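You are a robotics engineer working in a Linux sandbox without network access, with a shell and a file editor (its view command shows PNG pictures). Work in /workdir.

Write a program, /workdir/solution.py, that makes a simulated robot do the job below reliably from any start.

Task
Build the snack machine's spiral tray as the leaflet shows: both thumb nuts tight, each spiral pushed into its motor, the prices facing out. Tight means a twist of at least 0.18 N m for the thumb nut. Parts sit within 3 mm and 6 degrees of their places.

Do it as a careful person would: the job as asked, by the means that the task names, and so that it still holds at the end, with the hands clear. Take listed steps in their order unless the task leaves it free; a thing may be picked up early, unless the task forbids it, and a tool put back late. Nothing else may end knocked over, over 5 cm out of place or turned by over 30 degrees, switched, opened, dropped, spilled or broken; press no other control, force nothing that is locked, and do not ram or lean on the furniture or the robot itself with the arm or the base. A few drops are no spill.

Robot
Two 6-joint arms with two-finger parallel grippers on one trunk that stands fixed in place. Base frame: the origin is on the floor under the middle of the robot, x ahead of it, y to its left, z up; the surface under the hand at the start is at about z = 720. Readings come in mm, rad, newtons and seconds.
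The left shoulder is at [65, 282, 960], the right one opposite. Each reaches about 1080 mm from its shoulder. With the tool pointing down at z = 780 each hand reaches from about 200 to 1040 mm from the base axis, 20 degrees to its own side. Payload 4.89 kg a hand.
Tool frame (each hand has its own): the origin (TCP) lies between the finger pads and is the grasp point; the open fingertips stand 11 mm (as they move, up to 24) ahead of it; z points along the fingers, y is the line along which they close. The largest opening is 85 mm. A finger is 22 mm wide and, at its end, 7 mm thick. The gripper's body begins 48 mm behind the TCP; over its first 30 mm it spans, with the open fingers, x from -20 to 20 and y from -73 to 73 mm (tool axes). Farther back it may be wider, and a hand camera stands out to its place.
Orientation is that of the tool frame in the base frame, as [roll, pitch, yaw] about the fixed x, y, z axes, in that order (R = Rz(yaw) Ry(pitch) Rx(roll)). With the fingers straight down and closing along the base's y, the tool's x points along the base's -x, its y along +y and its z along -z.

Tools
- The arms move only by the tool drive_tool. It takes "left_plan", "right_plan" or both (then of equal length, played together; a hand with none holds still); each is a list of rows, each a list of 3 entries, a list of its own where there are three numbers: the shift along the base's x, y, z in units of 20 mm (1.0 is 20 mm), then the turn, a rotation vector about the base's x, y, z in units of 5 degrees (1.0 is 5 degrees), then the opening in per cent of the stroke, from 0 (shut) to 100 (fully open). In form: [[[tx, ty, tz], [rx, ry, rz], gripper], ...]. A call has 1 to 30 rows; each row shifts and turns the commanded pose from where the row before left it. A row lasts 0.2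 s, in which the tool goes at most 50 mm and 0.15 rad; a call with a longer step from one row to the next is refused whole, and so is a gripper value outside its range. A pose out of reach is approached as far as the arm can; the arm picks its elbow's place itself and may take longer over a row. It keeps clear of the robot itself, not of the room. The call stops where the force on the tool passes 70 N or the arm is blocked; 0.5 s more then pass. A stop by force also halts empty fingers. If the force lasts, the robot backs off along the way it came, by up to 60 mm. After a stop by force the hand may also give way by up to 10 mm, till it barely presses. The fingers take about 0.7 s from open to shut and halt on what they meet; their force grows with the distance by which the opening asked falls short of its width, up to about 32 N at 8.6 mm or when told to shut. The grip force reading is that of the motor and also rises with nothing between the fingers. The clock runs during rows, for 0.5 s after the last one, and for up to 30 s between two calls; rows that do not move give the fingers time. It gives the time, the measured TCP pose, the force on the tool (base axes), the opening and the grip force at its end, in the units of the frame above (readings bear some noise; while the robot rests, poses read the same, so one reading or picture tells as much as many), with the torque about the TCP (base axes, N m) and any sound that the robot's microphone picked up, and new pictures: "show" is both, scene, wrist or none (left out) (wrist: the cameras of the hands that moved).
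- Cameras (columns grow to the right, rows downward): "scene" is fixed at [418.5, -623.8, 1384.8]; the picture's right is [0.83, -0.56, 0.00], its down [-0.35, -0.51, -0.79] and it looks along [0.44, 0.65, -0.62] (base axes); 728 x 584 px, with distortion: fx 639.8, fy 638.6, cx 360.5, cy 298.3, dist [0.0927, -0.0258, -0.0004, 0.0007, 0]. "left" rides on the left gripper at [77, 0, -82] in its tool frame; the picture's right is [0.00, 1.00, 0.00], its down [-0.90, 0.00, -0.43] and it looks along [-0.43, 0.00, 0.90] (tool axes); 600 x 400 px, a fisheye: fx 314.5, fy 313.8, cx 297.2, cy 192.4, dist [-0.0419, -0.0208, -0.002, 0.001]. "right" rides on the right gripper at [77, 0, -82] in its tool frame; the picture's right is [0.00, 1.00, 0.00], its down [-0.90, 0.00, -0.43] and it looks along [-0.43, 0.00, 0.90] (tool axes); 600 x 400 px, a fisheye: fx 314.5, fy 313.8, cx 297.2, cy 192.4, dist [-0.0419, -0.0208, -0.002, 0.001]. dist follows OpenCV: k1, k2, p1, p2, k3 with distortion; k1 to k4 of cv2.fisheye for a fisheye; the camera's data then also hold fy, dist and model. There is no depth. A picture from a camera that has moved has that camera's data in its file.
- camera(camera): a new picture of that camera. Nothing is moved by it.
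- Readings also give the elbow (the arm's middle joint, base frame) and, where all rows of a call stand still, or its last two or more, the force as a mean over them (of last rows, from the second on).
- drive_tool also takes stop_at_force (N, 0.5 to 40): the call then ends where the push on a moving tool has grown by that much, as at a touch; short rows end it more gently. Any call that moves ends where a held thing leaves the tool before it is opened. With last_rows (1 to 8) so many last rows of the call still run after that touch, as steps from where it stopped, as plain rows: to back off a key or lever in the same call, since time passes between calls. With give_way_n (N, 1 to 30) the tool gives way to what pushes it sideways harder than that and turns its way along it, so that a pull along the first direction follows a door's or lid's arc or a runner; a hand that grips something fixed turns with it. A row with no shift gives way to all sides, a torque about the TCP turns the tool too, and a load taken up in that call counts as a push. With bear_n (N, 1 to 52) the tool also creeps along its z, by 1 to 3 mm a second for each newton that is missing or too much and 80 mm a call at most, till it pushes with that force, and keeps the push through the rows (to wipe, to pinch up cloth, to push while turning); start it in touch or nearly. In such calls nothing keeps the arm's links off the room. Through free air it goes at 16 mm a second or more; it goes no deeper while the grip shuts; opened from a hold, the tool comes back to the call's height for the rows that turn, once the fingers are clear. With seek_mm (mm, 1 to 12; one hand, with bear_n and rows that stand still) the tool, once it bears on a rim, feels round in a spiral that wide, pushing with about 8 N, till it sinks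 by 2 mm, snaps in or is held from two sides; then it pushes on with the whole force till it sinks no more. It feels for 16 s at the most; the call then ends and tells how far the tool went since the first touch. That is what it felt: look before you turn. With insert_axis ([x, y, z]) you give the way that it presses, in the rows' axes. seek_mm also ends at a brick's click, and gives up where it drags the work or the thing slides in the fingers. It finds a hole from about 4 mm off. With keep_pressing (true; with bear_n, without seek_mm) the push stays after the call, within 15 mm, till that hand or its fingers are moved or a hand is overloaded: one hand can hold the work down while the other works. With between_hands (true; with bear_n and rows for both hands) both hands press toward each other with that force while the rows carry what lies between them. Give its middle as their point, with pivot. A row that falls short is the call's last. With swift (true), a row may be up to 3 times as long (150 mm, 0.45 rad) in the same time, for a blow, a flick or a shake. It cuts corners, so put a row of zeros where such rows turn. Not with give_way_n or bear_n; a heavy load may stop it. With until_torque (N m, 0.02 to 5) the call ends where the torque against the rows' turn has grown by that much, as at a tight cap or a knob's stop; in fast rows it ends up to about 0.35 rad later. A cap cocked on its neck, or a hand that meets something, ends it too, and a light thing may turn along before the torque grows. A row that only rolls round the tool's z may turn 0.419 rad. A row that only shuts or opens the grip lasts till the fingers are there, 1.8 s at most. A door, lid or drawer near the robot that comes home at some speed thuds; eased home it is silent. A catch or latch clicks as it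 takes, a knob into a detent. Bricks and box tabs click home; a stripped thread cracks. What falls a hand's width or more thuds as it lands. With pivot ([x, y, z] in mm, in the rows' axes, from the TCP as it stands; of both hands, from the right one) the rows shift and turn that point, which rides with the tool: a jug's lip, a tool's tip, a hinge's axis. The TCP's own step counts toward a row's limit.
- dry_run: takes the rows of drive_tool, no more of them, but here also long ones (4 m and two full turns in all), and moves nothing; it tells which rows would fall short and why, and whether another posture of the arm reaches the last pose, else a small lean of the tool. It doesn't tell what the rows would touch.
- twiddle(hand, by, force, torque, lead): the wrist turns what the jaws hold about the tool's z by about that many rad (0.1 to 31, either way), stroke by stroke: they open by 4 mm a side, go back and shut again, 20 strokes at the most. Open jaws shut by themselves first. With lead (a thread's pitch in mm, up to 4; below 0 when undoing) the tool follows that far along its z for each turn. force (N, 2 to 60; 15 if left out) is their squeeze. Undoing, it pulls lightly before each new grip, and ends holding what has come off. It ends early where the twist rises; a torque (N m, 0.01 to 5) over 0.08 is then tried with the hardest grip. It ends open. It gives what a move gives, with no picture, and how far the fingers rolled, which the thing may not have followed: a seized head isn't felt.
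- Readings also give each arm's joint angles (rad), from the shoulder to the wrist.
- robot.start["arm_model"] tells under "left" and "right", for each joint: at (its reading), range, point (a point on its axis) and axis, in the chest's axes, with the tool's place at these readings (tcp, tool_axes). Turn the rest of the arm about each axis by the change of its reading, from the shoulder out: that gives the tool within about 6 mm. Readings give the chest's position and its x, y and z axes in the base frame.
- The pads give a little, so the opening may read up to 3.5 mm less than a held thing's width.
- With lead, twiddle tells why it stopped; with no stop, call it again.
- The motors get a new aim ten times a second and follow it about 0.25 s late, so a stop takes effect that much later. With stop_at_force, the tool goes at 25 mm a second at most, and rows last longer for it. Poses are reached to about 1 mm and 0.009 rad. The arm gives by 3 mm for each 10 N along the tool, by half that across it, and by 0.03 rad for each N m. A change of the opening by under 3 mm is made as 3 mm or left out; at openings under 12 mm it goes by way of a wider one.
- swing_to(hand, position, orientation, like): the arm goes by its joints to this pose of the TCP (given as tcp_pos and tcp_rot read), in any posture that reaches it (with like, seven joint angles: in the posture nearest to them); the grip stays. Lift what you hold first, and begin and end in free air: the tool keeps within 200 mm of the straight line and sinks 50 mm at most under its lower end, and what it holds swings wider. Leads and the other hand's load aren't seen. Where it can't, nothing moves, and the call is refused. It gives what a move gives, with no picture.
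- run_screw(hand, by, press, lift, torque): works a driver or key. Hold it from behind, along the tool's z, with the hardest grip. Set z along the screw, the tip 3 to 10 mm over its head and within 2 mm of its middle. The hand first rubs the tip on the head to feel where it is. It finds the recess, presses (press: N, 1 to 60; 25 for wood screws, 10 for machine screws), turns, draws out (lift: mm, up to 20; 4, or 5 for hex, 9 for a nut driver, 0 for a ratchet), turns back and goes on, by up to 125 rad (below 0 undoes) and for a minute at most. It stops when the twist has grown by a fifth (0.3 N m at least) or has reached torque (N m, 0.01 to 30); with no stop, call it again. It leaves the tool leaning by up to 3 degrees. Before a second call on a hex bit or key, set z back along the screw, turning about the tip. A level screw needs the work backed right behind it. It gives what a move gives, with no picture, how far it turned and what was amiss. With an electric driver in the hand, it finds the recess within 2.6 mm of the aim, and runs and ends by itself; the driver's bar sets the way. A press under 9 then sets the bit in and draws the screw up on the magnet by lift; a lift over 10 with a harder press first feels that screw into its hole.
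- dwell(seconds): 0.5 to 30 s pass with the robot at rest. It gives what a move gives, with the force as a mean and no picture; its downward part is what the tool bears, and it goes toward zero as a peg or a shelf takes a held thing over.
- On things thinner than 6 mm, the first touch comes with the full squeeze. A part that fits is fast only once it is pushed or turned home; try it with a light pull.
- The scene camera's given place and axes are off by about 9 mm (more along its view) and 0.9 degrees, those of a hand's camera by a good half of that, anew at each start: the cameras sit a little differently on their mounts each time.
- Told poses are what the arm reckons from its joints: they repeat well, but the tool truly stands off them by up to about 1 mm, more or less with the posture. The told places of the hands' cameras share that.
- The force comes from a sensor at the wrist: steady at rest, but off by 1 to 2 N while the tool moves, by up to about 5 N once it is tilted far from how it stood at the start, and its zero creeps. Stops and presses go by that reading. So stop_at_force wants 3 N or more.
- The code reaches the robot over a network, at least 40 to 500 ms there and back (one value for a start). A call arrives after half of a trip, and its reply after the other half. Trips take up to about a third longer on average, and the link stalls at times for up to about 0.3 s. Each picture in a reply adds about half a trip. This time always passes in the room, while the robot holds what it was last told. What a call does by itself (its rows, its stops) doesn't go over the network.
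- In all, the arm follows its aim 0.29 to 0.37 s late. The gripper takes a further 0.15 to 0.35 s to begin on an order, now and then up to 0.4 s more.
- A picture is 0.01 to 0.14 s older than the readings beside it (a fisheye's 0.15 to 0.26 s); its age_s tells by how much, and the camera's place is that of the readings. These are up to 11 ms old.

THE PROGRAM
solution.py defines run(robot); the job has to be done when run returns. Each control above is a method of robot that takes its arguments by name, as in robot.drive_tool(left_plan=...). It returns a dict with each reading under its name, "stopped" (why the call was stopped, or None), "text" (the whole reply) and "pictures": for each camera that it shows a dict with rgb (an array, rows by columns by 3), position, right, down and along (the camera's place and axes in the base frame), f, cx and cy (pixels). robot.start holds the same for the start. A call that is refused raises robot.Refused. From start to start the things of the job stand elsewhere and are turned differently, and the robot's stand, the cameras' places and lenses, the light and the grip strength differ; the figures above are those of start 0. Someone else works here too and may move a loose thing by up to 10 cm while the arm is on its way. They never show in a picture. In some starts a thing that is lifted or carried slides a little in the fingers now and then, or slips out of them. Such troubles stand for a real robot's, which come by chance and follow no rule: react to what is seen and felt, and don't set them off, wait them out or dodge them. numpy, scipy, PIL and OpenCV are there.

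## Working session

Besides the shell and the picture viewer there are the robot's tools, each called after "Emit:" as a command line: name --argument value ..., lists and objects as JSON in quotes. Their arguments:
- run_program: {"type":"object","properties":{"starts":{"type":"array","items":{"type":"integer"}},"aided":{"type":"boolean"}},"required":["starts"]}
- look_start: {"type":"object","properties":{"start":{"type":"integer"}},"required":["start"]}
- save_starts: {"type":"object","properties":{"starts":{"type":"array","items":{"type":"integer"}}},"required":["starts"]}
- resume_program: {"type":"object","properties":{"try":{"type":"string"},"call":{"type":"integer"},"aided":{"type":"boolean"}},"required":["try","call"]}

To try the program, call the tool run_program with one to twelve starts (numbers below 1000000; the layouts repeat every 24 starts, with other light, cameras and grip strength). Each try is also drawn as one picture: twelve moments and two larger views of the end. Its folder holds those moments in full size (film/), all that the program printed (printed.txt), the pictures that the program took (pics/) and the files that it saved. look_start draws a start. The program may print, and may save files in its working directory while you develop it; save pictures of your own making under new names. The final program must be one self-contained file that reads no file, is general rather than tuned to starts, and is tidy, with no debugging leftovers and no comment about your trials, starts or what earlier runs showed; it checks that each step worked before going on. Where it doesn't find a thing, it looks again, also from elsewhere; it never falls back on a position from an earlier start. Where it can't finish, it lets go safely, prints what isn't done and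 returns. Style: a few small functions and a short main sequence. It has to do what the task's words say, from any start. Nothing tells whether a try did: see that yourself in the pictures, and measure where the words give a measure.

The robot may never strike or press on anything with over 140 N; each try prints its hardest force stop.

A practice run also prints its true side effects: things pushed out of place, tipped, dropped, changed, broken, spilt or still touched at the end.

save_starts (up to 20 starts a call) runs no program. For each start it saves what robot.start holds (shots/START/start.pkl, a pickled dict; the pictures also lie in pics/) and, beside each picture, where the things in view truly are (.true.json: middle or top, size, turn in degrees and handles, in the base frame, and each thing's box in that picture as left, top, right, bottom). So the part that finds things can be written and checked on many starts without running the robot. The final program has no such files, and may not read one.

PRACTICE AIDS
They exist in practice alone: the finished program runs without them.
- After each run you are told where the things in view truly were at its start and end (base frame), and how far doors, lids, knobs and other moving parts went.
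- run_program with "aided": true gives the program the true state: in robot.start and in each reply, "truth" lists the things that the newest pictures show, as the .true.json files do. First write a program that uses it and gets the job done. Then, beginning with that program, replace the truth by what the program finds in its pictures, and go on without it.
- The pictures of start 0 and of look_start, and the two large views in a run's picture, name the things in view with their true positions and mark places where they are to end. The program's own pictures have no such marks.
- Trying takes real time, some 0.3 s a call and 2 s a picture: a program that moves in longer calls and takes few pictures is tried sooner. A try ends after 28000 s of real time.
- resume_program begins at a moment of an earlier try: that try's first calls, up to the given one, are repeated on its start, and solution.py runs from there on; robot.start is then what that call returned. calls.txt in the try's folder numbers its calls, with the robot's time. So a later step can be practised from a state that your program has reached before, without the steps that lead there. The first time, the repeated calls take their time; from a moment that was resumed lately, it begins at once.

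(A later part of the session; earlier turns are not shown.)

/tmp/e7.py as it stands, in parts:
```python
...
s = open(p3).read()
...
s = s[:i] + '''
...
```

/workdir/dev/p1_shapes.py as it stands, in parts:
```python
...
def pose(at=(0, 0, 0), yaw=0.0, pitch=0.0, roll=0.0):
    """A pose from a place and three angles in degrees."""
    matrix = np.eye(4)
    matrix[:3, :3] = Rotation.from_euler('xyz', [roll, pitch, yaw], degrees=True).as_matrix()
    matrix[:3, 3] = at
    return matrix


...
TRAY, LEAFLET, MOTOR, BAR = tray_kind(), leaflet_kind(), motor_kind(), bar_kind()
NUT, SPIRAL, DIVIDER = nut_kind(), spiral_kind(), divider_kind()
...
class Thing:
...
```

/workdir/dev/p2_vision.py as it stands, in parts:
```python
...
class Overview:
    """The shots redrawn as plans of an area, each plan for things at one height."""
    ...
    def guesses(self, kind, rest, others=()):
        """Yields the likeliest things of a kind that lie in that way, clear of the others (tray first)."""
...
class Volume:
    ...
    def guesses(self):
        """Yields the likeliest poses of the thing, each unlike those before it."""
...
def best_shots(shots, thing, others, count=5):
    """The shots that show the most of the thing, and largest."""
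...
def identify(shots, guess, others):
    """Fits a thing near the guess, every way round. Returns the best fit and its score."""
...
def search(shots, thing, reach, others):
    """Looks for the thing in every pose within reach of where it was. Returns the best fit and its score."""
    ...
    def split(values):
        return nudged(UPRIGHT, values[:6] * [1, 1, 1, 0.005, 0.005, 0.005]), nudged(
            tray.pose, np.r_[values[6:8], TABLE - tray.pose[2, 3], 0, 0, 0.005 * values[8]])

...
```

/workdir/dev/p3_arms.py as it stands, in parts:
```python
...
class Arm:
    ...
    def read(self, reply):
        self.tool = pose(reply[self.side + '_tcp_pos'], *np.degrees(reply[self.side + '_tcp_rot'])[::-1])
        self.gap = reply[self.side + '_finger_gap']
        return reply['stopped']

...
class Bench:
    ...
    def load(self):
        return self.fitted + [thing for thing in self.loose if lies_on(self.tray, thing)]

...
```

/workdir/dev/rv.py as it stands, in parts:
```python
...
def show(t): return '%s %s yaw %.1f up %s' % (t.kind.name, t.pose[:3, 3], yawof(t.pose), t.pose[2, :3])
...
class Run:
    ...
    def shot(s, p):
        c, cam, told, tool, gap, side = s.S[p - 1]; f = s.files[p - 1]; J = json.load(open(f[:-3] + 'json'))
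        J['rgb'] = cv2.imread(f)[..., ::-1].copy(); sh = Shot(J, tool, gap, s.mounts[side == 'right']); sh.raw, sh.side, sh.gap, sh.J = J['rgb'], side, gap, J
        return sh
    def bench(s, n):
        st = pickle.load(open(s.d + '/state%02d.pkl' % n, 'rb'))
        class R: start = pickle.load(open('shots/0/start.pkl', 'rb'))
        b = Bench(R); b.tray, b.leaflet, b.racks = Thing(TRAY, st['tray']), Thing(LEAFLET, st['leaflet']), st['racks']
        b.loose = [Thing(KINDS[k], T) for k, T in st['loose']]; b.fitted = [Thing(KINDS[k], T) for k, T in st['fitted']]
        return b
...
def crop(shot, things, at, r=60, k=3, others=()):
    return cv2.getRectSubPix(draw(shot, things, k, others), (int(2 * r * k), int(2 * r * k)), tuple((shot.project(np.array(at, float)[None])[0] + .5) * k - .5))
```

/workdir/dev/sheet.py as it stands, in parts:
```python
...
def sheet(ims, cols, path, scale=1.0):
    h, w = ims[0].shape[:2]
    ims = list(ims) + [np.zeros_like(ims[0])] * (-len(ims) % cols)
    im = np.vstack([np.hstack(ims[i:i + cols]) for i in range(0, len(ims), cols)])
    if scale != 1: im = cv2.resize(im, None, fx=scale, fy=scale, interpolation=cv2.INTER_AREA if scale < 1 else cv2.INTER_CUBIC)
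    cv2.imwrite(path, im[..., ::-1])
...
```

```bash
cd /workdir && tail -8 dev/p1_shapes.py; sed -n 1,152p dev/p2_vision.py
```

```text
    return np.array([box((-x, x), side * np.array(y), z) for x, y, z in finger for side in (1, -1)] + [
        box((-20, 20), (-30, 30), (-100, -48)), box((-56, 40), (-40, 40), (-200, -86)),
        box((40, 100), (-20, 20), (-120, -80))])


@cache
def hand_kind(gap):
    return Kind('hand', np.array([150, 400, 220]), None, [], boxes=hand_boxes(gap))

# ---------------------------------------------------------------- seeing

# Log of red over green, of blue over green and of green, against the table top:
# in strong light, in the shade, and the spread round the line between these two.
COLOURS = {
    'pale': ((-0.02, 0.06, 0.35), (0.01, -0.01, -0.3), (0.07, 0.07, 0.3)),
    'steel': ((-0.05, 0.13, 0.45), (-0.03, 0.07, -0.4), (0.06, 0.07, 0.45)),
    'slate': ((-0.09, 0.15, -0.25), (-0.09, 0.15, -0.35), (0.06, 0.07, 0.4)),
    'black': ((-0.03, 0.1, -0.8), (-0.03, 0.1, -1.2), (0.2, 0.2, 0.4)),
    'dark': ((-0.03, 0.1, -1.2), (0.15, -0.2, -1.7), (0.25, 0.3, 0.45)),
    'print': ((0, 0.05, -0.5), (0, 0.05, -0.7), (0.15, 0.15, 0.45)),
    'label': ((0, 0.03, 0.1), (0, 0.03, -0.6), (0.13, 0.13, 0.5)),
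    'wood': ((0.26, -0.5, -0.55), (0.26, -0.5, -0.75), (0.06, 0.13, 0.55)),
    'red': ((0.45, 0, -0.75), (0.8, -0.1, -1.3), (0.2, 0.15, 0.4)),
    'blue': ((-0.24, 0.38, -0.35), (-0.55, 0.55, -0.9), (0.16, 0.13, 0.55)),
    'purple': ((0.27, 0.3, -0.3), (0.58, 0.55, -1.3), (0.14, 0.15, 0.5)),
    'orange': ((0.35, -0.25, 0.1), (0.64, -1.0, -0.95), (0.08, 0.27, 0.45)),
    'green': ((-0.4, -0.22, -0.15), (-0.75, -0.28, -0.45), (0.18, 0.14, 0.5)),
}


def likeness(shades, colour):
    light, shade, spread = np.float32(COLOURS[colour])
    away, course = (shades - light) / spread, (shade - light) / spread
    away -= (away @ course / (course @ course)).clip(0, 1)[..., None] * course
    return np.exp(-0.5 * np.einsum('...i,...i', away, away))


def sample(image, pixels):
    pixels = np.float32(pixels)
    return cv2.remap(image, pixels[..., 0], pixels[..., 1], cv2.INTER_CUBIC, borderMode=cv2.BORDER_REPLICATE)


class Shot:
    """A picture of a hand camera. The mount is the camera's true pose in its told frame."""

    def __init__(self, picture, tool, gap, mount):
        self.told = pose(picture['position'])
        self.told[:3, :3] = Rotation.from_matrix(np.array([picture[k] for k in ('right', 'down', 'along')]).T).as_matrix()
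        self.camera, self.tool, self.fingers = self.told @ mount, tool, hand_boxes(gap)[:9] + [[-1], [1]]
        self.focal, self.centre = np.array([picture['f'], picture['fy']]), np.array([picture['cx'], picture['cy']])
        self.lens = np.r_[picture['dist'][::-1], 1]
        self.rgb = cv2.GaussianBlur(np.float32(picture['rgb']), (0, 0), 0.6)
        self.table = 0
        shades = self.shades(self.rgb[::3, ::3]).reshape(-1, 3)
        red, blue, green = shades.T
        top = (blue - red > -0.5) & (blue < -0.03) & (abs(red) < 0.25) & (green > 4.4)
        self.table = np.median(shades[top] if top.any() else shades, axis=0)

    def shades(self, rgb):
        """Colours of this picture in the terms of COLOURS."""
        return np.log(rgb.clip(0) + 10) @ np.float32([[1, 0, 0], [-1, -1, 1], [0, 1, 0]]) - self.table

    def project(self, points):
        local = (points - self.camera[:3, 3]) @ self.camera[:3, :3]
        radius = norm(local[..., :2], axis=-1, keepdims=True) + 1e-9
        angle = np.arctan2(radius, local[..., 2:]).clip(0, 1.3)
        return local[..., :2] / radius * angle * np.polyval(self.lens, angle ** 2) * self.focal + self.centre

    def sees(self, points, things=()):
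        """Which points are in the picture and hidden neither by the fingers nor by the things."""
        eye, pixels = self.camera[:3, 3], self.project(points)
        seen = ((pixels > 3) & (pixels < np.array(self.rgb.shape[1::-1]) - 4)).all(1)
        seen &= norm((pixels - self.centre) / self.focal, axis=1) < 0.93
        for frame, boxes in [(self.tool, self.fingers)] + [(t.pose, t.kind.opaque) for t in things]:
            back = inv(frame)
            seen[seen] = ~shaded(apply(back, eye), apply(back, points[seen]), boxes)
        return seen

    def shows(self, thing, places, normals, others):
        """Which samples on the thing are in view: those on its outline or on faces that face the camera."""
        points = apply(thing.pose, places)
        faces = normals.reshape(len(points), -1, 3) @ thing.pose[:3, :3].T
        facing = (unit(self.camera[:3, 3] - points)[:, None] * faces).sum(2)
        shown = (facing.min(1) > 0.15) | ((facing.min(1) <= 0) & (facing.max(1) > 0))
        if thing.kind.holder and abs(thing.pose[2, 2]) > 0.9:
            shown &= points[:, 2] > TABLE + thing.kind.holder
        shown[shown] = self.sees(points[shown], others)
        return shown, points[shown]


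def rounded(samples, eye):
    """Where the edge samples show: a rounded edge's outline shifts with the point of view."""
    rays, middle = unit(eye - samples[:, :3]), unit(samples[:, 6:9] + samples[:, 9:12])
    outline = unit(np.cross(samples[:, 3:6], rays))
    outline *= np.sign((outline * middle).sum(1, keepdims=True))
    inner = ((rays * samples[:, 6:9]).sum(1) > 0.1) & ((rays * samples[:, 9:12]).sum(1) > 0.1)
    return samples[:, :3] + samples[:, 14:] * (outline - middle) * ~inner[:, None]


def edge_marks(shot, thing, others, slack):
    """Searches the picture across each visible edge sample of the thing.

    Returns how the samples move in the picture as the thing does, the offsets searched, the
    strength of an edge at each offset, and how far off an edge may be, all in pixels.
    """
    samples = thing.kind.edges[shot.shows(thing, thing.kind.edges[:, :3], thing.kind.edges[:, 6:12], others)[0]]
    if not len(samples):
        return None
    points = apply(thing.pose, rounded(samples, apply(inv(thing.pose), shot.camera[:3, 3])))
    pixels = shot.project(points)
    flow = np.stack([shot.project(points + 0.1 * axis) - pixels for axis in AXES], 2) * 10
    along = unit(np.einsum('nij,nj->ni', flow, samples[:, 3:6] @ thing.pose[:3, :3].T))
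    left = along[:, ::-1] * [1, -1]
    scale = shot.focal[0] / norm(points - shot.camera[:3, 3], axis=1)
    pixels += left * (samples[:, 13] * scale)[:, None]
    grain = max(1, scale.mean() / 1.8)
    reach = np.ceil(2 * slack * scale.mean() / grain + 3)
    steps = grain * np.arange(-reach, reach + 0.1, 0.5)
    rows = pixels[:, None] + steps[:, None] * left[:, None]
    profile = sum(sample(shot.rgb, rows + k * along[:, None]) for k in (-1.5, 0, 1.5)) / 3
    slope = (profile[:, 2:] - profile[:, :-2]) / (profile[:, 1:-1].mean(2, keepdims=True) + 60)
    rise = norm(slope, axis=2) * (slope.sum(2) * samples[:, 12:13] >= 0)
    before, here, after = rise[:, :-2], rise[:, 1:-1], rise[:, 2:]
    strength = ((here > before) & (here >= after)) * here ** 2 / (here ** 2 + 0.03 ** 2)
    places = steps[2:-2] + grain * (0.25 * (after - before) / (2 * here - before - after + 1e-9)).clip(-0.25, 0.25)
    push = np.einsum('ni,nij->nj', left, flow)
    motion = np.hstack([push, np.cross(points - thing.pose[:3, 3], push)])
    return motion, places, strength, np.hypot(slack * scale, 0.8 * grain)[:, None]


def fit(shots, thing, spread, others=(), slack=3.0, axes=AXES):
    """Lays the thing's edges on the pictures, starting up to slack mm off.

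    The spread says how freely it may shift (mm) and turn (rad) along and about the axes.
    Returns the fitted thing and the share of its edges that the pictures bear out.
    """
    step, firmness, share = np.zeros(6), np.array(spread, float) ** -2, 0.0
    for width in slack * np.array([1, 0.5, 0.2, 0]):
        here = Thing(thing.kind, nudged(thing.pose, step, axes))
        marks = [m for shot in shots if (m := edge_marks(shot, here, others, width)) is not None]
        if sum(len(m[0]) for m in marks) < 12:
            return thing, 0.0
        move = np.zeros(6)
        for _ in range(4):
            matrix, vector, found = np.diag(firmness), -firmness * step, []
            for motion, places, strength, tolerance in marks:
                motion = motion @ np.kron(np.eye(2), axes)
                weight = strength * np.exp(-0.5 * ((places - (motion @ move)[:, None]) / tolerance) ** 2)
                mass = weight.sum(1) + 0.2
                matrix += motion.T * (weight.sum(1) / mass) @ motion
                vector += motion.T @ ((weight * places).sum(1) / mass)
                found.append(weight.max(1))
            move = np.linalg.solve(matrix, vector)
        step, found = step + move, np.concatenate(found)
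        share = found.sum() / (len(found) + 10)
    return Thing(thing.kind, nudged(thing.pose, step, axes)), share


def paint_match(shots, thing, others=()):
    """How well the pictures show the thing's colours, from 0 to 1."""
```

```bash
cd /workdir && cat dev/sub.py dev/rv.py && python - <<'P'
import pickle, glob, numpy as np
for d in sorted(glob.glob('runs/026_start*')+glob.glob('runs/024_start*')):
    fs = sorted(glob.glob(d+'/state*.pkl'))
    if not fs: continue
    a = pickle.load(open(d+'/state07.pkl','rb')) if len(fs)>7 else None; b = pickle.load(open(fs[-1],'rb'))
    r = lambda T: int(round(np.degrees(np.arctan2(*T[2,1:3]))))
    print(d, a and [r(T) for k,T in a['loose'] if k=='spiral'], [r(T) for k,T in b['fitted'] if k=='spiral'])
P
grep -n "examine (spiral" runs/026_start33/printed.txt | head -12
```

```text
p1,p2,p3,p4='dev/p1_shapes.py','dev/p2_vision.py','dev/p3_arms.py','dev/p4_job.py'
def sub(f,a,b,n=1):
    s=open(f).read(); assert s.count(a)>=1,(f,a); open(f,'w').write(s.replace(a,b,n))
import sys, glob, pickle, json, time, os, copy
sys.path.insert(0, 'dev')
exec(''.join(open('dev/%s.py' % f).read() for f in ('p1_shapes', 'p2_vision', 'p3_arms', 'p4_job')))
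from sheet import sheet
np.set_printoptions(precision=2, suppress=True, linewidth=170)
KINDS = {k.name: k for k in [TRAY, LEAFLET, MOTOR, BAR, NUT, SPIRAL, DIVIDER, *TAGS.values()]}
def yawof(T): return np.degrees(np.arctan2(T[1, 0], T[0, 0]))
def show(t): return '%s %s yaw %.1f up %s' % (t.kind.name, t.pose[:3, 3], yawof(t.pose), t.pose[2, :3])
def deg(o): return o * [1, 1, 1, 57.3, 57.3, 57.3]
class Run:
    def __init__(s, d):
        s.d = d if '/' in d else glob.glob('runs/' + d + '*')[0]; s.S = pickle.load(open(s.d + '/shots.pkl', 'rb'))
        s.files = sorted((f for f in glob.glob(s.d + '/pics/*.png') if not os.path.basename(f).startswith('000') and 'scene' not in f), key=lambda f: int(os.path.basename(f).split('_')[0]))[-len(s.S):]
        s.states = sorted(glob.glob(s.d + '/state*.pkl')); s.mounts = pickle.load(open(s.states[-1], 'rb'))['mounts']
    def shot(s, p):
        c, cam, told, tool, gap, side = s.S[p - 1]; f = s.files[p - 1]; J = json.load(open(f[:-3] + 'json'))
        J['rgb'] = cv2.imread(f)[..., ::-1].copy(); sh = Shot(J, tool, gap, s.mounts[side == 'right']); sh.raw, sh.side, sh.gap, sh.J = J['rgb'], side, gap, J
        return sh
    def bench(s, n):
        st = pickle.load(open(s.d + '/state%02d.pkl' % n, 'rb'))
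        class R: start = pickle.load(open('shots/0/start.pkl', 'rb'))
        b = Bench(R); b.tray, b.leaflet, b.racks = Thing(TRAY, st['tray']), Thing(LEAFLET, st['leaflet']), st['racks']
        b.loose = [Thing(KINDS[k], T) for k, T in st['loose']]; b.fitted = [Thing(KINDS[k], T) for k, T in st['fitted']]
        return b
def draw(shot, things, k=1.5, others=()):
    im = cv2.resize(shot.raw, None, fx=k, fy=k, interpolation=cv2.INTER_CUBIC)
    for t in things:
        e = t.kind.edges; P = shot.shows(t, e[:, :3], e[:, 6:12], [o for o in things + list(others) if o is not t])[1]
        for q in (shot.project(P) + .5) * k - .5: cv2.circle(im, tuple(np.round(q * 16).astype(int)), 12, (255, 0, 255), -1, cv2.LINE_AA, 4)
    return im
def crop(shot, things, at, r=60, k=3, others=()):
    return cv2.getRectSubPix(draw(shot, things, k, others), (int(2 * r * k), int(2 * r * k)), tuple((shot.project(np.array(at, float)[None])[0] + .5) * k - .5))
runs/024_start26 None [4, 9, 4, 5]
runs/026_start28 [9, 11, -6, 6] [7, 8, 11, -58]
runs/026_start33 [0, 9, 8, 8] [11, 11, 11, -16]
runs/026_start37 [-6, 8, 9, 9] [8, 7, 7, 1]
runs/026_start40 [5, 5, 6, 32] [8, 7, 12, 8]
runs/026_start42 [10, 5, 4, 5] [9, 4, 8, 2]
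runs/026_start43 [-2, 6, 5, 4] [13, 6, 11, 7]
runs/026_start46 [1, 3, 3, 3] [8, 8, 5, 143]
runs/026_start47 [4, 1, 3, 3] [11, 7, 8, -22]
runs/026_start50 [9, 1, 5, 8] [14, 7, 9, 7]
runs/026_start62 [9, 10, 4, 2] [11, 10, 11, 21]
221:1300 c441 p130 examine (spiral[721.7 547.6 750.3] y-92.8 up0.99, 0.52) moved [ 0.2  0.2 -0.3 -0.   0.3 -0.1]
233:1344 c463 p135 examine (spiral[720.3 119.6 750. ] y-173.4 up0.98, 0.60) moved [ 0.1  0.3 -0.7 -3.6 -0.6  0.2]
235:1354 c467 p137 examine (spiral[801.1 543.5 750.1] y-92.6 up0.98, 0.51) moved [-0.2  0.2 -0.5  0.2 -2.2  0.2]
247:1403 c496 p142 examine (spiral[712.5 193.6 750.4] y-174.4 up0.98, 0.61) moved [ 0.4 -0.5 -0.  -1.4 -0.4 -0.8]
249:1412 c500 p144 examine (spiral[641.6 551.8 750.3] y-92.7 up0.99, 0.51) moved [ 0.1  0.5 -0.3  0.2 -1.2  0.1]
261:1462 c525 p149 examine (spiral[703.8 268.9 749.8] y-173.6 up0.98, 0.53) moved [-0.2  0.4 -0.6 -1.6 -0.5  0.2]
263:1485 c531 p151 examine (spiral[1072.9  533.   744.4] y-149.5 up0.99, 0.65) moved [ 0.6 -0.2  0.1 -5.1 -4.  -0. ]
275:1548 c560 p156 examine (spiral[694.7 344.6 750.6] y-173.6 up0.96, 0.55) moved [-1.   1.6 -0.  -7.4 -1.9  0.1]
```

```bash
cd /workdir && grep -n -E "survey|^    motor|Trouble|examine \(motor|install motor" runs/026_start33/printed.txt | head -50 | cut -c1-170; grep -n -B14 -A3 "does not go in" runs/026_start37/printed.txt | cut -c1-220 | head -40
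```

```text
4:  72 c40 p19 survey 
15:    motor[ 729.3 -194.9  747.3] y135.0 up1.00
16:    motor[ 795.3 -252.3  747.5] y21.2 up1.00
17:    motor[ 896.7 -205.7  747.3] y64.3 up1.00
18:    motor[ 516.9 -108.   741.7] y-1.2 up-0.01
44: 188 c85 p28 === install motor [ 95.  112.5  34. ]
45: 199 c89 p30 examine (motor[ 518.2 -108.7  742.2] y-179.2 up-0.01, 0.16) moved [   1.3   -0.7    0.5   -0.8 -180.    -2.5]
46: 205 c93 p32 examine (motor[ 518.8 -106.   745.6] y179.7 up0.01, 0.28) moved [  2.    2.    3.9   2.3 179.2   0.1]
48:Trouble: the motor is not where it was.
51: 267 c124 p47 survey 
62:    motor[ 729.8 -194.8  747.1] y135.5 up1.00
63:    motor[ 896.8 -205.7  747.4] y65.1 up1.00
64:    motor[ 795.6 -252.2  747.5] y21.0 up1.00
65:    motor[517.9 406.4 745.8] y-179.2 up-0.08
72: 267 c124 p47 === install motor [ 95.  112.5  34. ]
73: 307 c129 p49 examine (motor[518.3 409.7 743.9] y-0.0 up0.00, 0.14) moved [  0.4   3.3  -1.9  -0.8 176.6   7.2]
74: 315 c133 p51 examine (motor[518.1 408.7 746.9] y-179.3 up0.08, 0.21) moved [   0.2    2.3    1.1 -179.1   -2.4   17.6]
76:Trouble: the motor is not where it was.
80: 416 c174 p70 survey 
91:    motor[ 729.1 -194.7  747.5] y135.3 up1.00
92:    motor[ 896.8 -205.6  747.4] y64.5 up1.00
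93:    motor[ 794.9 -252.1  748. ] y21.1 up1.00
94:    motor[1041.4  -91.   747.4] y-81.3 up1.00
101: 416 c174 p70 === install motor [ 95.  112.5  34. ]
102: 452 c178 p72 examine (motor[ 730.7 -195.3  746.7] y135.6 up1.00, 0.65) moved [ 1.6 -0.6 -0.8 -0.  -0.   0.3]
113: 500 c203 p77 examine (motor[625.6 108.9 754.1] y-173.8 up1.00, 0.66) moved [ 0.5 -0.5 -0.3 -0.  -0.   0. ]
114: 500 c203 p77 === install motor [95.  37.5 34. ]
115: 512 c208 p79 examine (motor[ 796.1 -251.9  747.6] y21.2 up1.00, 0.70) moved [ 1.2  0.2 -0.4  0.  -0.1  0.1]
126: 555 c231 p84 examine (motor[617.1 183.9 753.1] y-173.9 up1.00, 0.63) moved [-0.5  0.2 -0.6  0.  -0.  -0.1]
127: 555 c231 p84 === install motor [ 95.  -37.5  34. ]
128: 564 c235 p86 examine (motor[ 897.1 -205.2  747.6] y65.0 up1.00, 0.67) moved [ 0.3  0.4  0.3  0.  -0.   0.5]
139: 609 c258 p91 examine (motor[609.1 258.7 753.4] y-174.3 up1.00, 0.58) moved [-0.1  0.4 -0.3 -0.  -0.1 -0.5]
140: 609 c258 p91 === install motor [  95.  -112.5   34. ]
141: 629 c263 p93 examine (motor[1041.2  -90.9  747.7] y-80.8 up1.00, 0.61) moved [-0.2  0.1  0.3  0.1  0.   0.5]
152: 684 c289 p98 examine (motor[766.4 126.7 753.8] y-38.9 up1.00, 0.57) moved [ 2.1  1.6 -0.4  0.   0.1 -0. ]
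163: 739 c317 p103 examine (motor[602.2 333.5 752.4] y-173.8 up1.00, 0.66) moved [-0.1  0.6 -0.7 -0.   0.   0.1]
69- 294 c112 p42 feel [ -0.   -0.  -16.2] left 11.3 F [-0.3 -0.4 -1. ] M [4. 0. 1.] gap 30.0 
70- 296 c114 p43 sight bar 0.33 [ 0.   0.2 -0.  -0.  -0.   0. ]; bar 0.47 [ 0.3  0.2 -2.9  0.  -5.  -0. ]; ..22..; bar 0.47 [  3.    0.2 -12.2   0.    4.6  -0. ]; tra 0.81 [ 0.   0.   0.4  0.  -0.1 -0. ]; tra 0.81 [-0.  
71- 301 c117 p43 settle [845.1 171.3 761.2] err [-0.  -0.3 -0.3 -0.   0.1 -0. ] 
72- 303 c118 p43 feel [ -0.   -0.  -15.7] left 13.1 F [-0.5 -0.2 -1.6] M [10. -7.  1.] gap 30.0 
73- 304 c120 p44 sight bar 0.30 [-0.   0.8 -0.  -0.  -0.   0. ]; bar 0.48 [  0.    0.5  -3.6   0.  -10.2  -0.1]; ..22..; bar 0.49 [  3.2   0.4 -12.9  -0.    0.3   0. ]; tra 0.81 [ 0.  -0.   0.2  0.  -0.1  0. ]; tra 0.81 
74- 313 c125 p44 settle [844.6 172.  764.2] err [ 0.1 -0.1 -0.   0.1 -0.1 -0.3] 
75- 315 c126 p44 feel [ -0.  -0. -16.] left 11.3 F [-0.2 -0.1 -1.8] M [12. -1.  3.] gap 30.0 
76- 316 c128 p45 sight bar 0.34 [ 0.   0.4  0.   0.  -0.  -0. ]; bar 0.48 [ 1.3  0.3 -2.   0.  -5.7 -0.1]; ..22..; bar 0.47 [  3.4   0.4 -11.4   0.    4.4  -0. ]; tra 0.81 [-0.  -0.   0.4  0.  -0.  -0. ]; tra 0.82 [-0.1 
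77- 324 c133 p45 settle [845.  170.2 761.3] err [-0.  -0.2 -0.2  0.2 -0.  -0.1] 
78- 326 c134 p45 feel [ -0.   -0.  -15.8] left 13.0 F [-0.8 -0.5 -1.6] M [11. -8. -3.] gap 30.0 
79- 327 c135 p45 jaws gap 30.0 F [-0.8  0.2 -0.1] 
80- 335 c138 p45 settle [631.8 221.6 757.3] err [-0.1  0.  -0.3  0.  -0.1 -0. ] 
81- 338 c139 p45 feel [ -0.   -0.  -15.7] left 6.0 F [-0.4 -0.6 -1.8] M [26. -4.  1.] gap 30.0 
82- 338 c139 p45 put_down bar[631.6 226.1 725.3] y-179.3 up-1.00 
83:Trouble: the bar does not go in.
84- 384 c164 p56 tray tra 0.76 [-0.   0.   0.4  0.1  0.1 -0. ]; tra 0.78 [-0.2  0.4  0.4  0.   0.1 -0. ]; tra 0.78 [-0.2  0.4  0.4  0.   0.1 -0. ] tray[844.8 176.9 720.4] y4.1 up1.00
85- 415 c174 p60 search (bar[633.3 163.1 725.4] y-179.5 up1.00, 0.75) [17s]
86- 415 c174 p60 survey 
```

```bash
cd /workdir && sed -n 56,70p runs/026_start37/printed.txt | cut -c1-330; python - <<'P'
exec(open('dev/rv.py').read())
R=Run('026_start37')
ims=[R.shot(p).raw for p in (40,41,42,43,44,45)]
sheet(ims,3,'/tmp/s.png')
P
```

```text
    spiral[669.4 519.8 750.8] y-84.8 up0.99
    spiral[749.3 526.  750.8] y-85.2 up0.99
    spiral[828.8 532.6 750.8] y-84.9 up0.99 [27s]
 222 c91 p37 === install bar [ 0.  0. 12.]
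 257 c95 p39 examine (bar[632.9 222.7 725.3] y-179.5 up-1.00, 0.69) moved [-0.   0.1 -0.2 -0.1 -0.1 -0. ]
 257 c95 p39 plan hop 1.3 left w30 goal[ 0.  0. 12.] y180 tilt 15 at [  0.   -4.8 -21.9] 
 269 c98 p40 bar above 0.44 [-1.3  3.4  0.  -0.   0.   0.3]
 275 c101 p40 settle [632.3 221.3 762.7] err [ 0.  -0.2 -0.3 -0.1  0.2  0.1] 
 276 c102 p40 feel [ -0.3  -0.  -15.2] left -0.1 F [-0.6 -0.5  0.5] M [ 5. -6.  3.] gap 38.8 
 280 c104 p40 jaws gap 30.0 F [-0.6 -0.4  0.8] 
 285 c107 p41 sight bar 0.43 [-0.   0.2 -0.  -0.   0.   0.1]; bar 0.48 [-0.1  0.3 -1.6 -0.  -0.4  0.1]; ..22..; bar 0.46 [ -3.3   0.2 -12.6  -0.    9.2   0.1]; tra 0.79 [ 0.  -0.   0.4  0.  -0.1 -0. ]; tra 0.84 [ 0.1 -0.4  0.4  0.  -0.   0. ]; tra 0.84 [ 0.1 -0.4  0.3  0.  -0.   0. ] 
 288 c109 p42 sight bar 0.41 [-0.   0.3 -0.  -0.  -0.   0. ]; bar 0.50 [-0.4  0.4 -2.4  0.  -2.4 -0. ]; ..22..; bar 0.48 [  0.7   0.4 -12.2  -0.    7.    0. ]; tra 0.81 [ 0.   0.   0.1  0.  -0.1 -0. ]; tra 0.81 [ 0.1  0.   0.1  0.  -0.   0. ]; tra 0.81 [ 0.2  0.   0.1  0.  -0.   0. ] 
 292 c111 p42 settle [845.  172.1 764.1] err [-0.  -0.3  0.2  0.  -0.  -0. ] 
 294 c112 p42 feel [ -0.   -0.  -16.2] left 11.3 F [-0.3 -0.4 -1. ] M [4. 0. 1.] gap 30.0 
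 296 c114 p43 sight bar 0.33 [ 0.   0.2 -0.  -0.  -0.   0. ]; bar 0.47 [ 0.3  0.2 -2.9  0.  -5.  -0. ]; ..22..; bar 0.47 [  3.    0.2 -12.2   0.    4.6  -0. ]; tra 0.81 [ 0.   0.   0.4  0.  -0.1 -0. ]; tra 0.81 [-0.   0.   0.4  0.  -0.1 -0. ]; tra 0.81 [-0.   0.   0.4  0.  -0.1 -0. ] 
```

View /tmp/s.png

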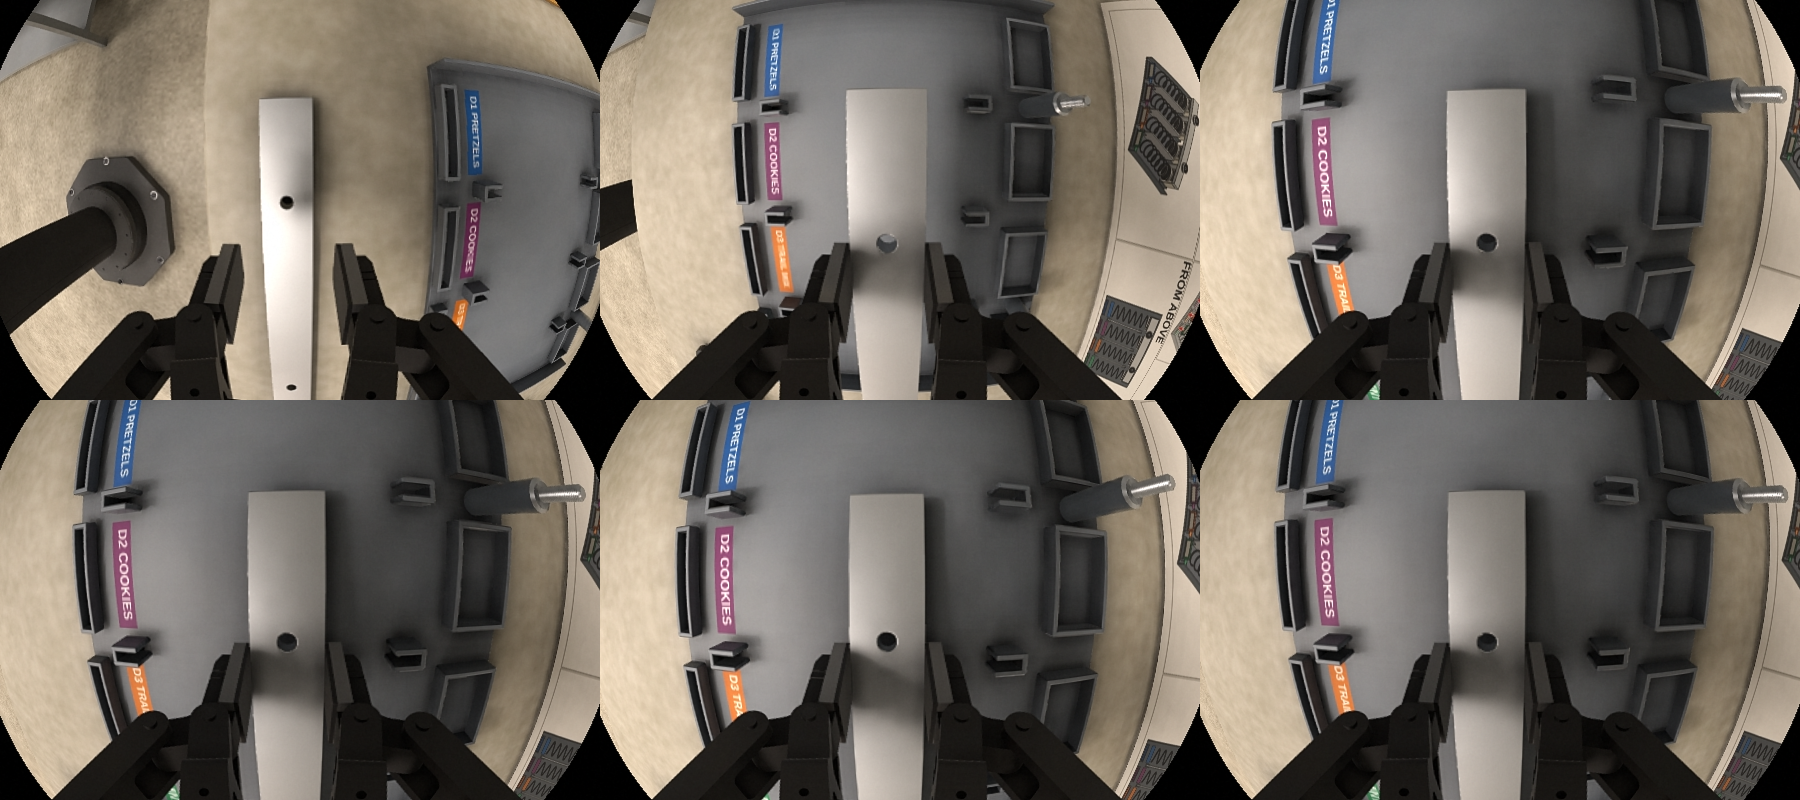

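```bash
cd /workdir && python - <<'P'
import glob,re,collections,numpy as np
D=collections.defaultdict(list)
for f in glob.glob('runs/02[3456]_start*/printed.txt'):
    ex=None; last=None
    for l in open(f):
        m=re.search(r'examine \((.*?)\[.*, ([\d.]+)\) moved',l)
        if m: ex=float(m[2])
        if ' plan ' in l: last=1
        m=re.search(r'p(\d+) (\w+(?: tag)?) above ([\d.]+)',l)
        if m and last: D[m[2].split()[-1]].append((float(m[3]),ex,f.split('/')[1],m[1])); last=None
for k,v in D.items():
    v.sort(); print(k,len(v),np.percentile([x[0] for x in v],[10,50,90]).round(2),[(a,b,c[:3]+'_'+c[9:],p) for a,b,c,p in v[:7]])
P
python - <<'P'
exec(open('/workdir/dev/rv.py').read())
R=Run('026_start33'); b=R.bench(0)
shots=[R.shot(p) for p in range(1,20)]
ov=Overview(shots)
others=[b.tray,b.leaflet]+[t for t in b.loose if t.kind not in (MOTOR,NUT,SPIRAL)]
for rest in MOTOR.rests:
    for g in islice(ov.guesses(MOTOR,rest,others),7):
        t,s=identify(shots,g,others); print(show(g),'->',show(t),'%.2f'%s)
g=Thing(MOTOR,pose((1041.4,-91,747.4),-81.3)); print(identify(shots,g,others)[1])
bs=best_shots(shots,g,others)
sheet([crop(s,[g],g.pose[:3,3],50) for s in bs],5,'/tmp/s.png')
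P
```

```text
bar 64 [0.45 0.68 0.79] [(0.0, 0.48, '025_6', '130'), (0.0, 0.49, '025_6', '112'), (0.0, 0.49, '025_6', '76'), (0.0, 0.49, '025_6', '94'), (0.0, 0.5, '025_6', '40'), (0.0, 0.52, '025_6', '58'), (0.44, 0.69, '026_37', '40')]
motor 109 [0.56 0.64 0.71] [(0.45, 0.62, '026_28', '43'), (0.46, 0.56, '025_12', '107'), (0.46, 0.7, '026_28', '62'), (0.47, 0.65, '026_37', '91'), (0.48, 0.6, '025_12', '49'), (0.5, 0.61, '025_9', '68'), (0.53, 0.6, '025_20', '43')]
nut 45 [0.63 0.68 0.71] [(0.03, 0.71, '025_21', '80'), (0.58, 0.58, '026_62', '66'), (0.61, 0.67, '025_5', '132'), (0.62, 0.65, '026_40', '80'), (0.63, 0.55, '025_23', '111'), (0.64, 0.63, '026_42', '95'), (0.64, 0.75, '025_17', '116')]
spiral 99 [0.5  0.55 0.59] [(0.0, 0.57, '026_46', '152'), (0.0, 0.58, '026_46', '178'), (0.06, 0.5, '026_28', '117'), (0.11, 0.52, '025_9', '175'), (0.39, 0.48, '026_62', '105'), (0.47, 0.5, '025_9', '152'), (0.48, 0.5, '025_5', '164')]
divider 76 [0.6  0.65 0.73] [(0.47, 0.7, '024_26', '21'), (0.58, 0.57, '026_62', '126'), (0.58, 0.64, '023_26', '3'), (0.58, 0.67, '023_26', '10'), (0.6, 0.63, '025_31', '254'), (0.6, 0.66, '024_26', '3'), (0.6, 0.67, '025_15', '157')]
tag 108 [0.48 0.62 0.75] [(0.4, 0.47, '025_5', '363'), (0.41, 0.62, '025_12', '290'), (0.42, 0.11, '026_43', '193'), (0.42, 0.57, '024_26', '107'), (0.45, 0.55, '025_21', '156'), (0.46, 0.6, '025_21', '177'), (0.46, 0.67, '025_9', '263')]
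motor [ 794.5 -252.   748. ] yaw 21.4 up [0. 0. 1.] -> motor [ 795.27 -252.26  747.48] yaw 21.2 up [ 0. -0.  1.] 0.58
motor [ 728.5 -195.   748. ] yaw 137.1 up [0. 0. 1.] -> motor [ 729.31 -194.88  747.34] yaw 135.0 up [-0. -0.  1.] 0.61
motor [ 895.  -205.5  748. ] yaw 64.3 up [0. 0. 1.] -> motor [ 896.7  -205.7   747.33] yaw 64.3 up [ 0. -0.  1.] 0.53
motor [1039.   -91.5  748. ] yaw 98.6 up [0. 0. 1.] -> motor [1041.01  -90.99  747.44] yaw -80.2 up [-0.  0.  1.] 0.43
motor [1019.5  -94.5  748. ] yaw 98.6 up [0. 0. 1.] -> motor [1016.84  -94.    747.63] yaw -84.3 up [-0. -0.  1.] 0.32
motor [ 740.5 -183.   748. ] yaw 137.1 up [0. 0. 1.] -> motor [ 736.58 -186.74  747.76] yaw 136.9 up [-0.  0.  1.] 0.31
motor [ 802. -267.  748.] yaw 21.4 up [0. 0. 1.] -> motor [ 799.46 -261.71  748.01] yaw -154.4 up [-0. -0.  1.] 0.25
motor [506.5 568.5 734. ] yaw 0.0 up [-1.  0.  0.] -> motor [501.15 572.67 733.62] yaw 8.1 up [ 1. -0.  0.] 0.29
motor [505.  604.5 734. ] yaw 0.0 up [-1.  0.  0.] -> motor [501.07 607.07 733.41] yaw -2.8 up [ 1. -0. -0.] 0.25
motor [595.  -58.5 734. ] yaw 4.3 up [-1.  0.  0.] -> motor [597.45 -58.91 733.7 ] yaw 19.9 up [-1.  0.  0.] 0.09
motor [640. 519. 734.] yaw 94.3 up [-1.  0.  0.] -> motor [643.01 517.37 733.62] yaw -55.7 up [ 1.  0. -0.] 0.09
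motor [643. 594. 734.] yaw 85.7 up [-1.  0.  0.] -> motor [644.86 596.89 733.3 ] yaw 1.1 up [1. 0. 0.] 0.17
motor [641.5 567.  734. ] yaw 90.0 up [-1.  0.  0.] -> motor [644.6  564.58 733.82] yaw 149.1 up [ 1.  0. -0.] 0.14
motor [805. 585. 734.] yaw 90.0 up [-1.  0.  0.] -> motor [803.6  585.84 734.71] yaw -84.7 up [ 1. -0.  0.] 0.14
motor [ 794.5 -252.   743. ] yaw 21.4 up [0. 1. 0.] -> motor [ 793.96 -248.14  743.51] yaw 21.5 up [-0. -1.  0.] 0.36
motor [ 733.  -193.5  743. ] yaw 132.9 up [0. 1. 0.] -> motor [ 732.79 -192.35  742.77] yaw 133.3 up [0. 1. 0.] 0.35
motor [1045.   -91.5  743. ] yaw 98.6 up [0. 1. 0.] -> motor [1045.69  -91.09  743.77] yaw -82.0 up [-0.  1. -0.] 0.36
motor [ 893.5 -205.5  743. ] yaw 68.6 up [0. 1. 0.] -> motor [ 893.31 -203.36  743.3 ] yaw 68.7 up [-0. -1. -0.] 0.28
motor [518.5 552.  743. ] yaw 0.0 up [0. 1. 0.] -> motor [515.49 552.84 742.45] yaw -1.3 up [-0.  1. -0.] 0.27
motor [520. -84. 743.] yaw 0.0 up [0. 1. 0.] -> motor [516.92 -85.58 741.41] yaw 178.9 up [ 0.13 -0.99 -0.06] 0.40
motor [520. -63. 743.] yaw 0.0 up [0. 1. 0.] -> motor [515.47 -63.65 743.36] yaw -1.1 up [-0.  1. -0.] 0.28
0.4324041103916077
```

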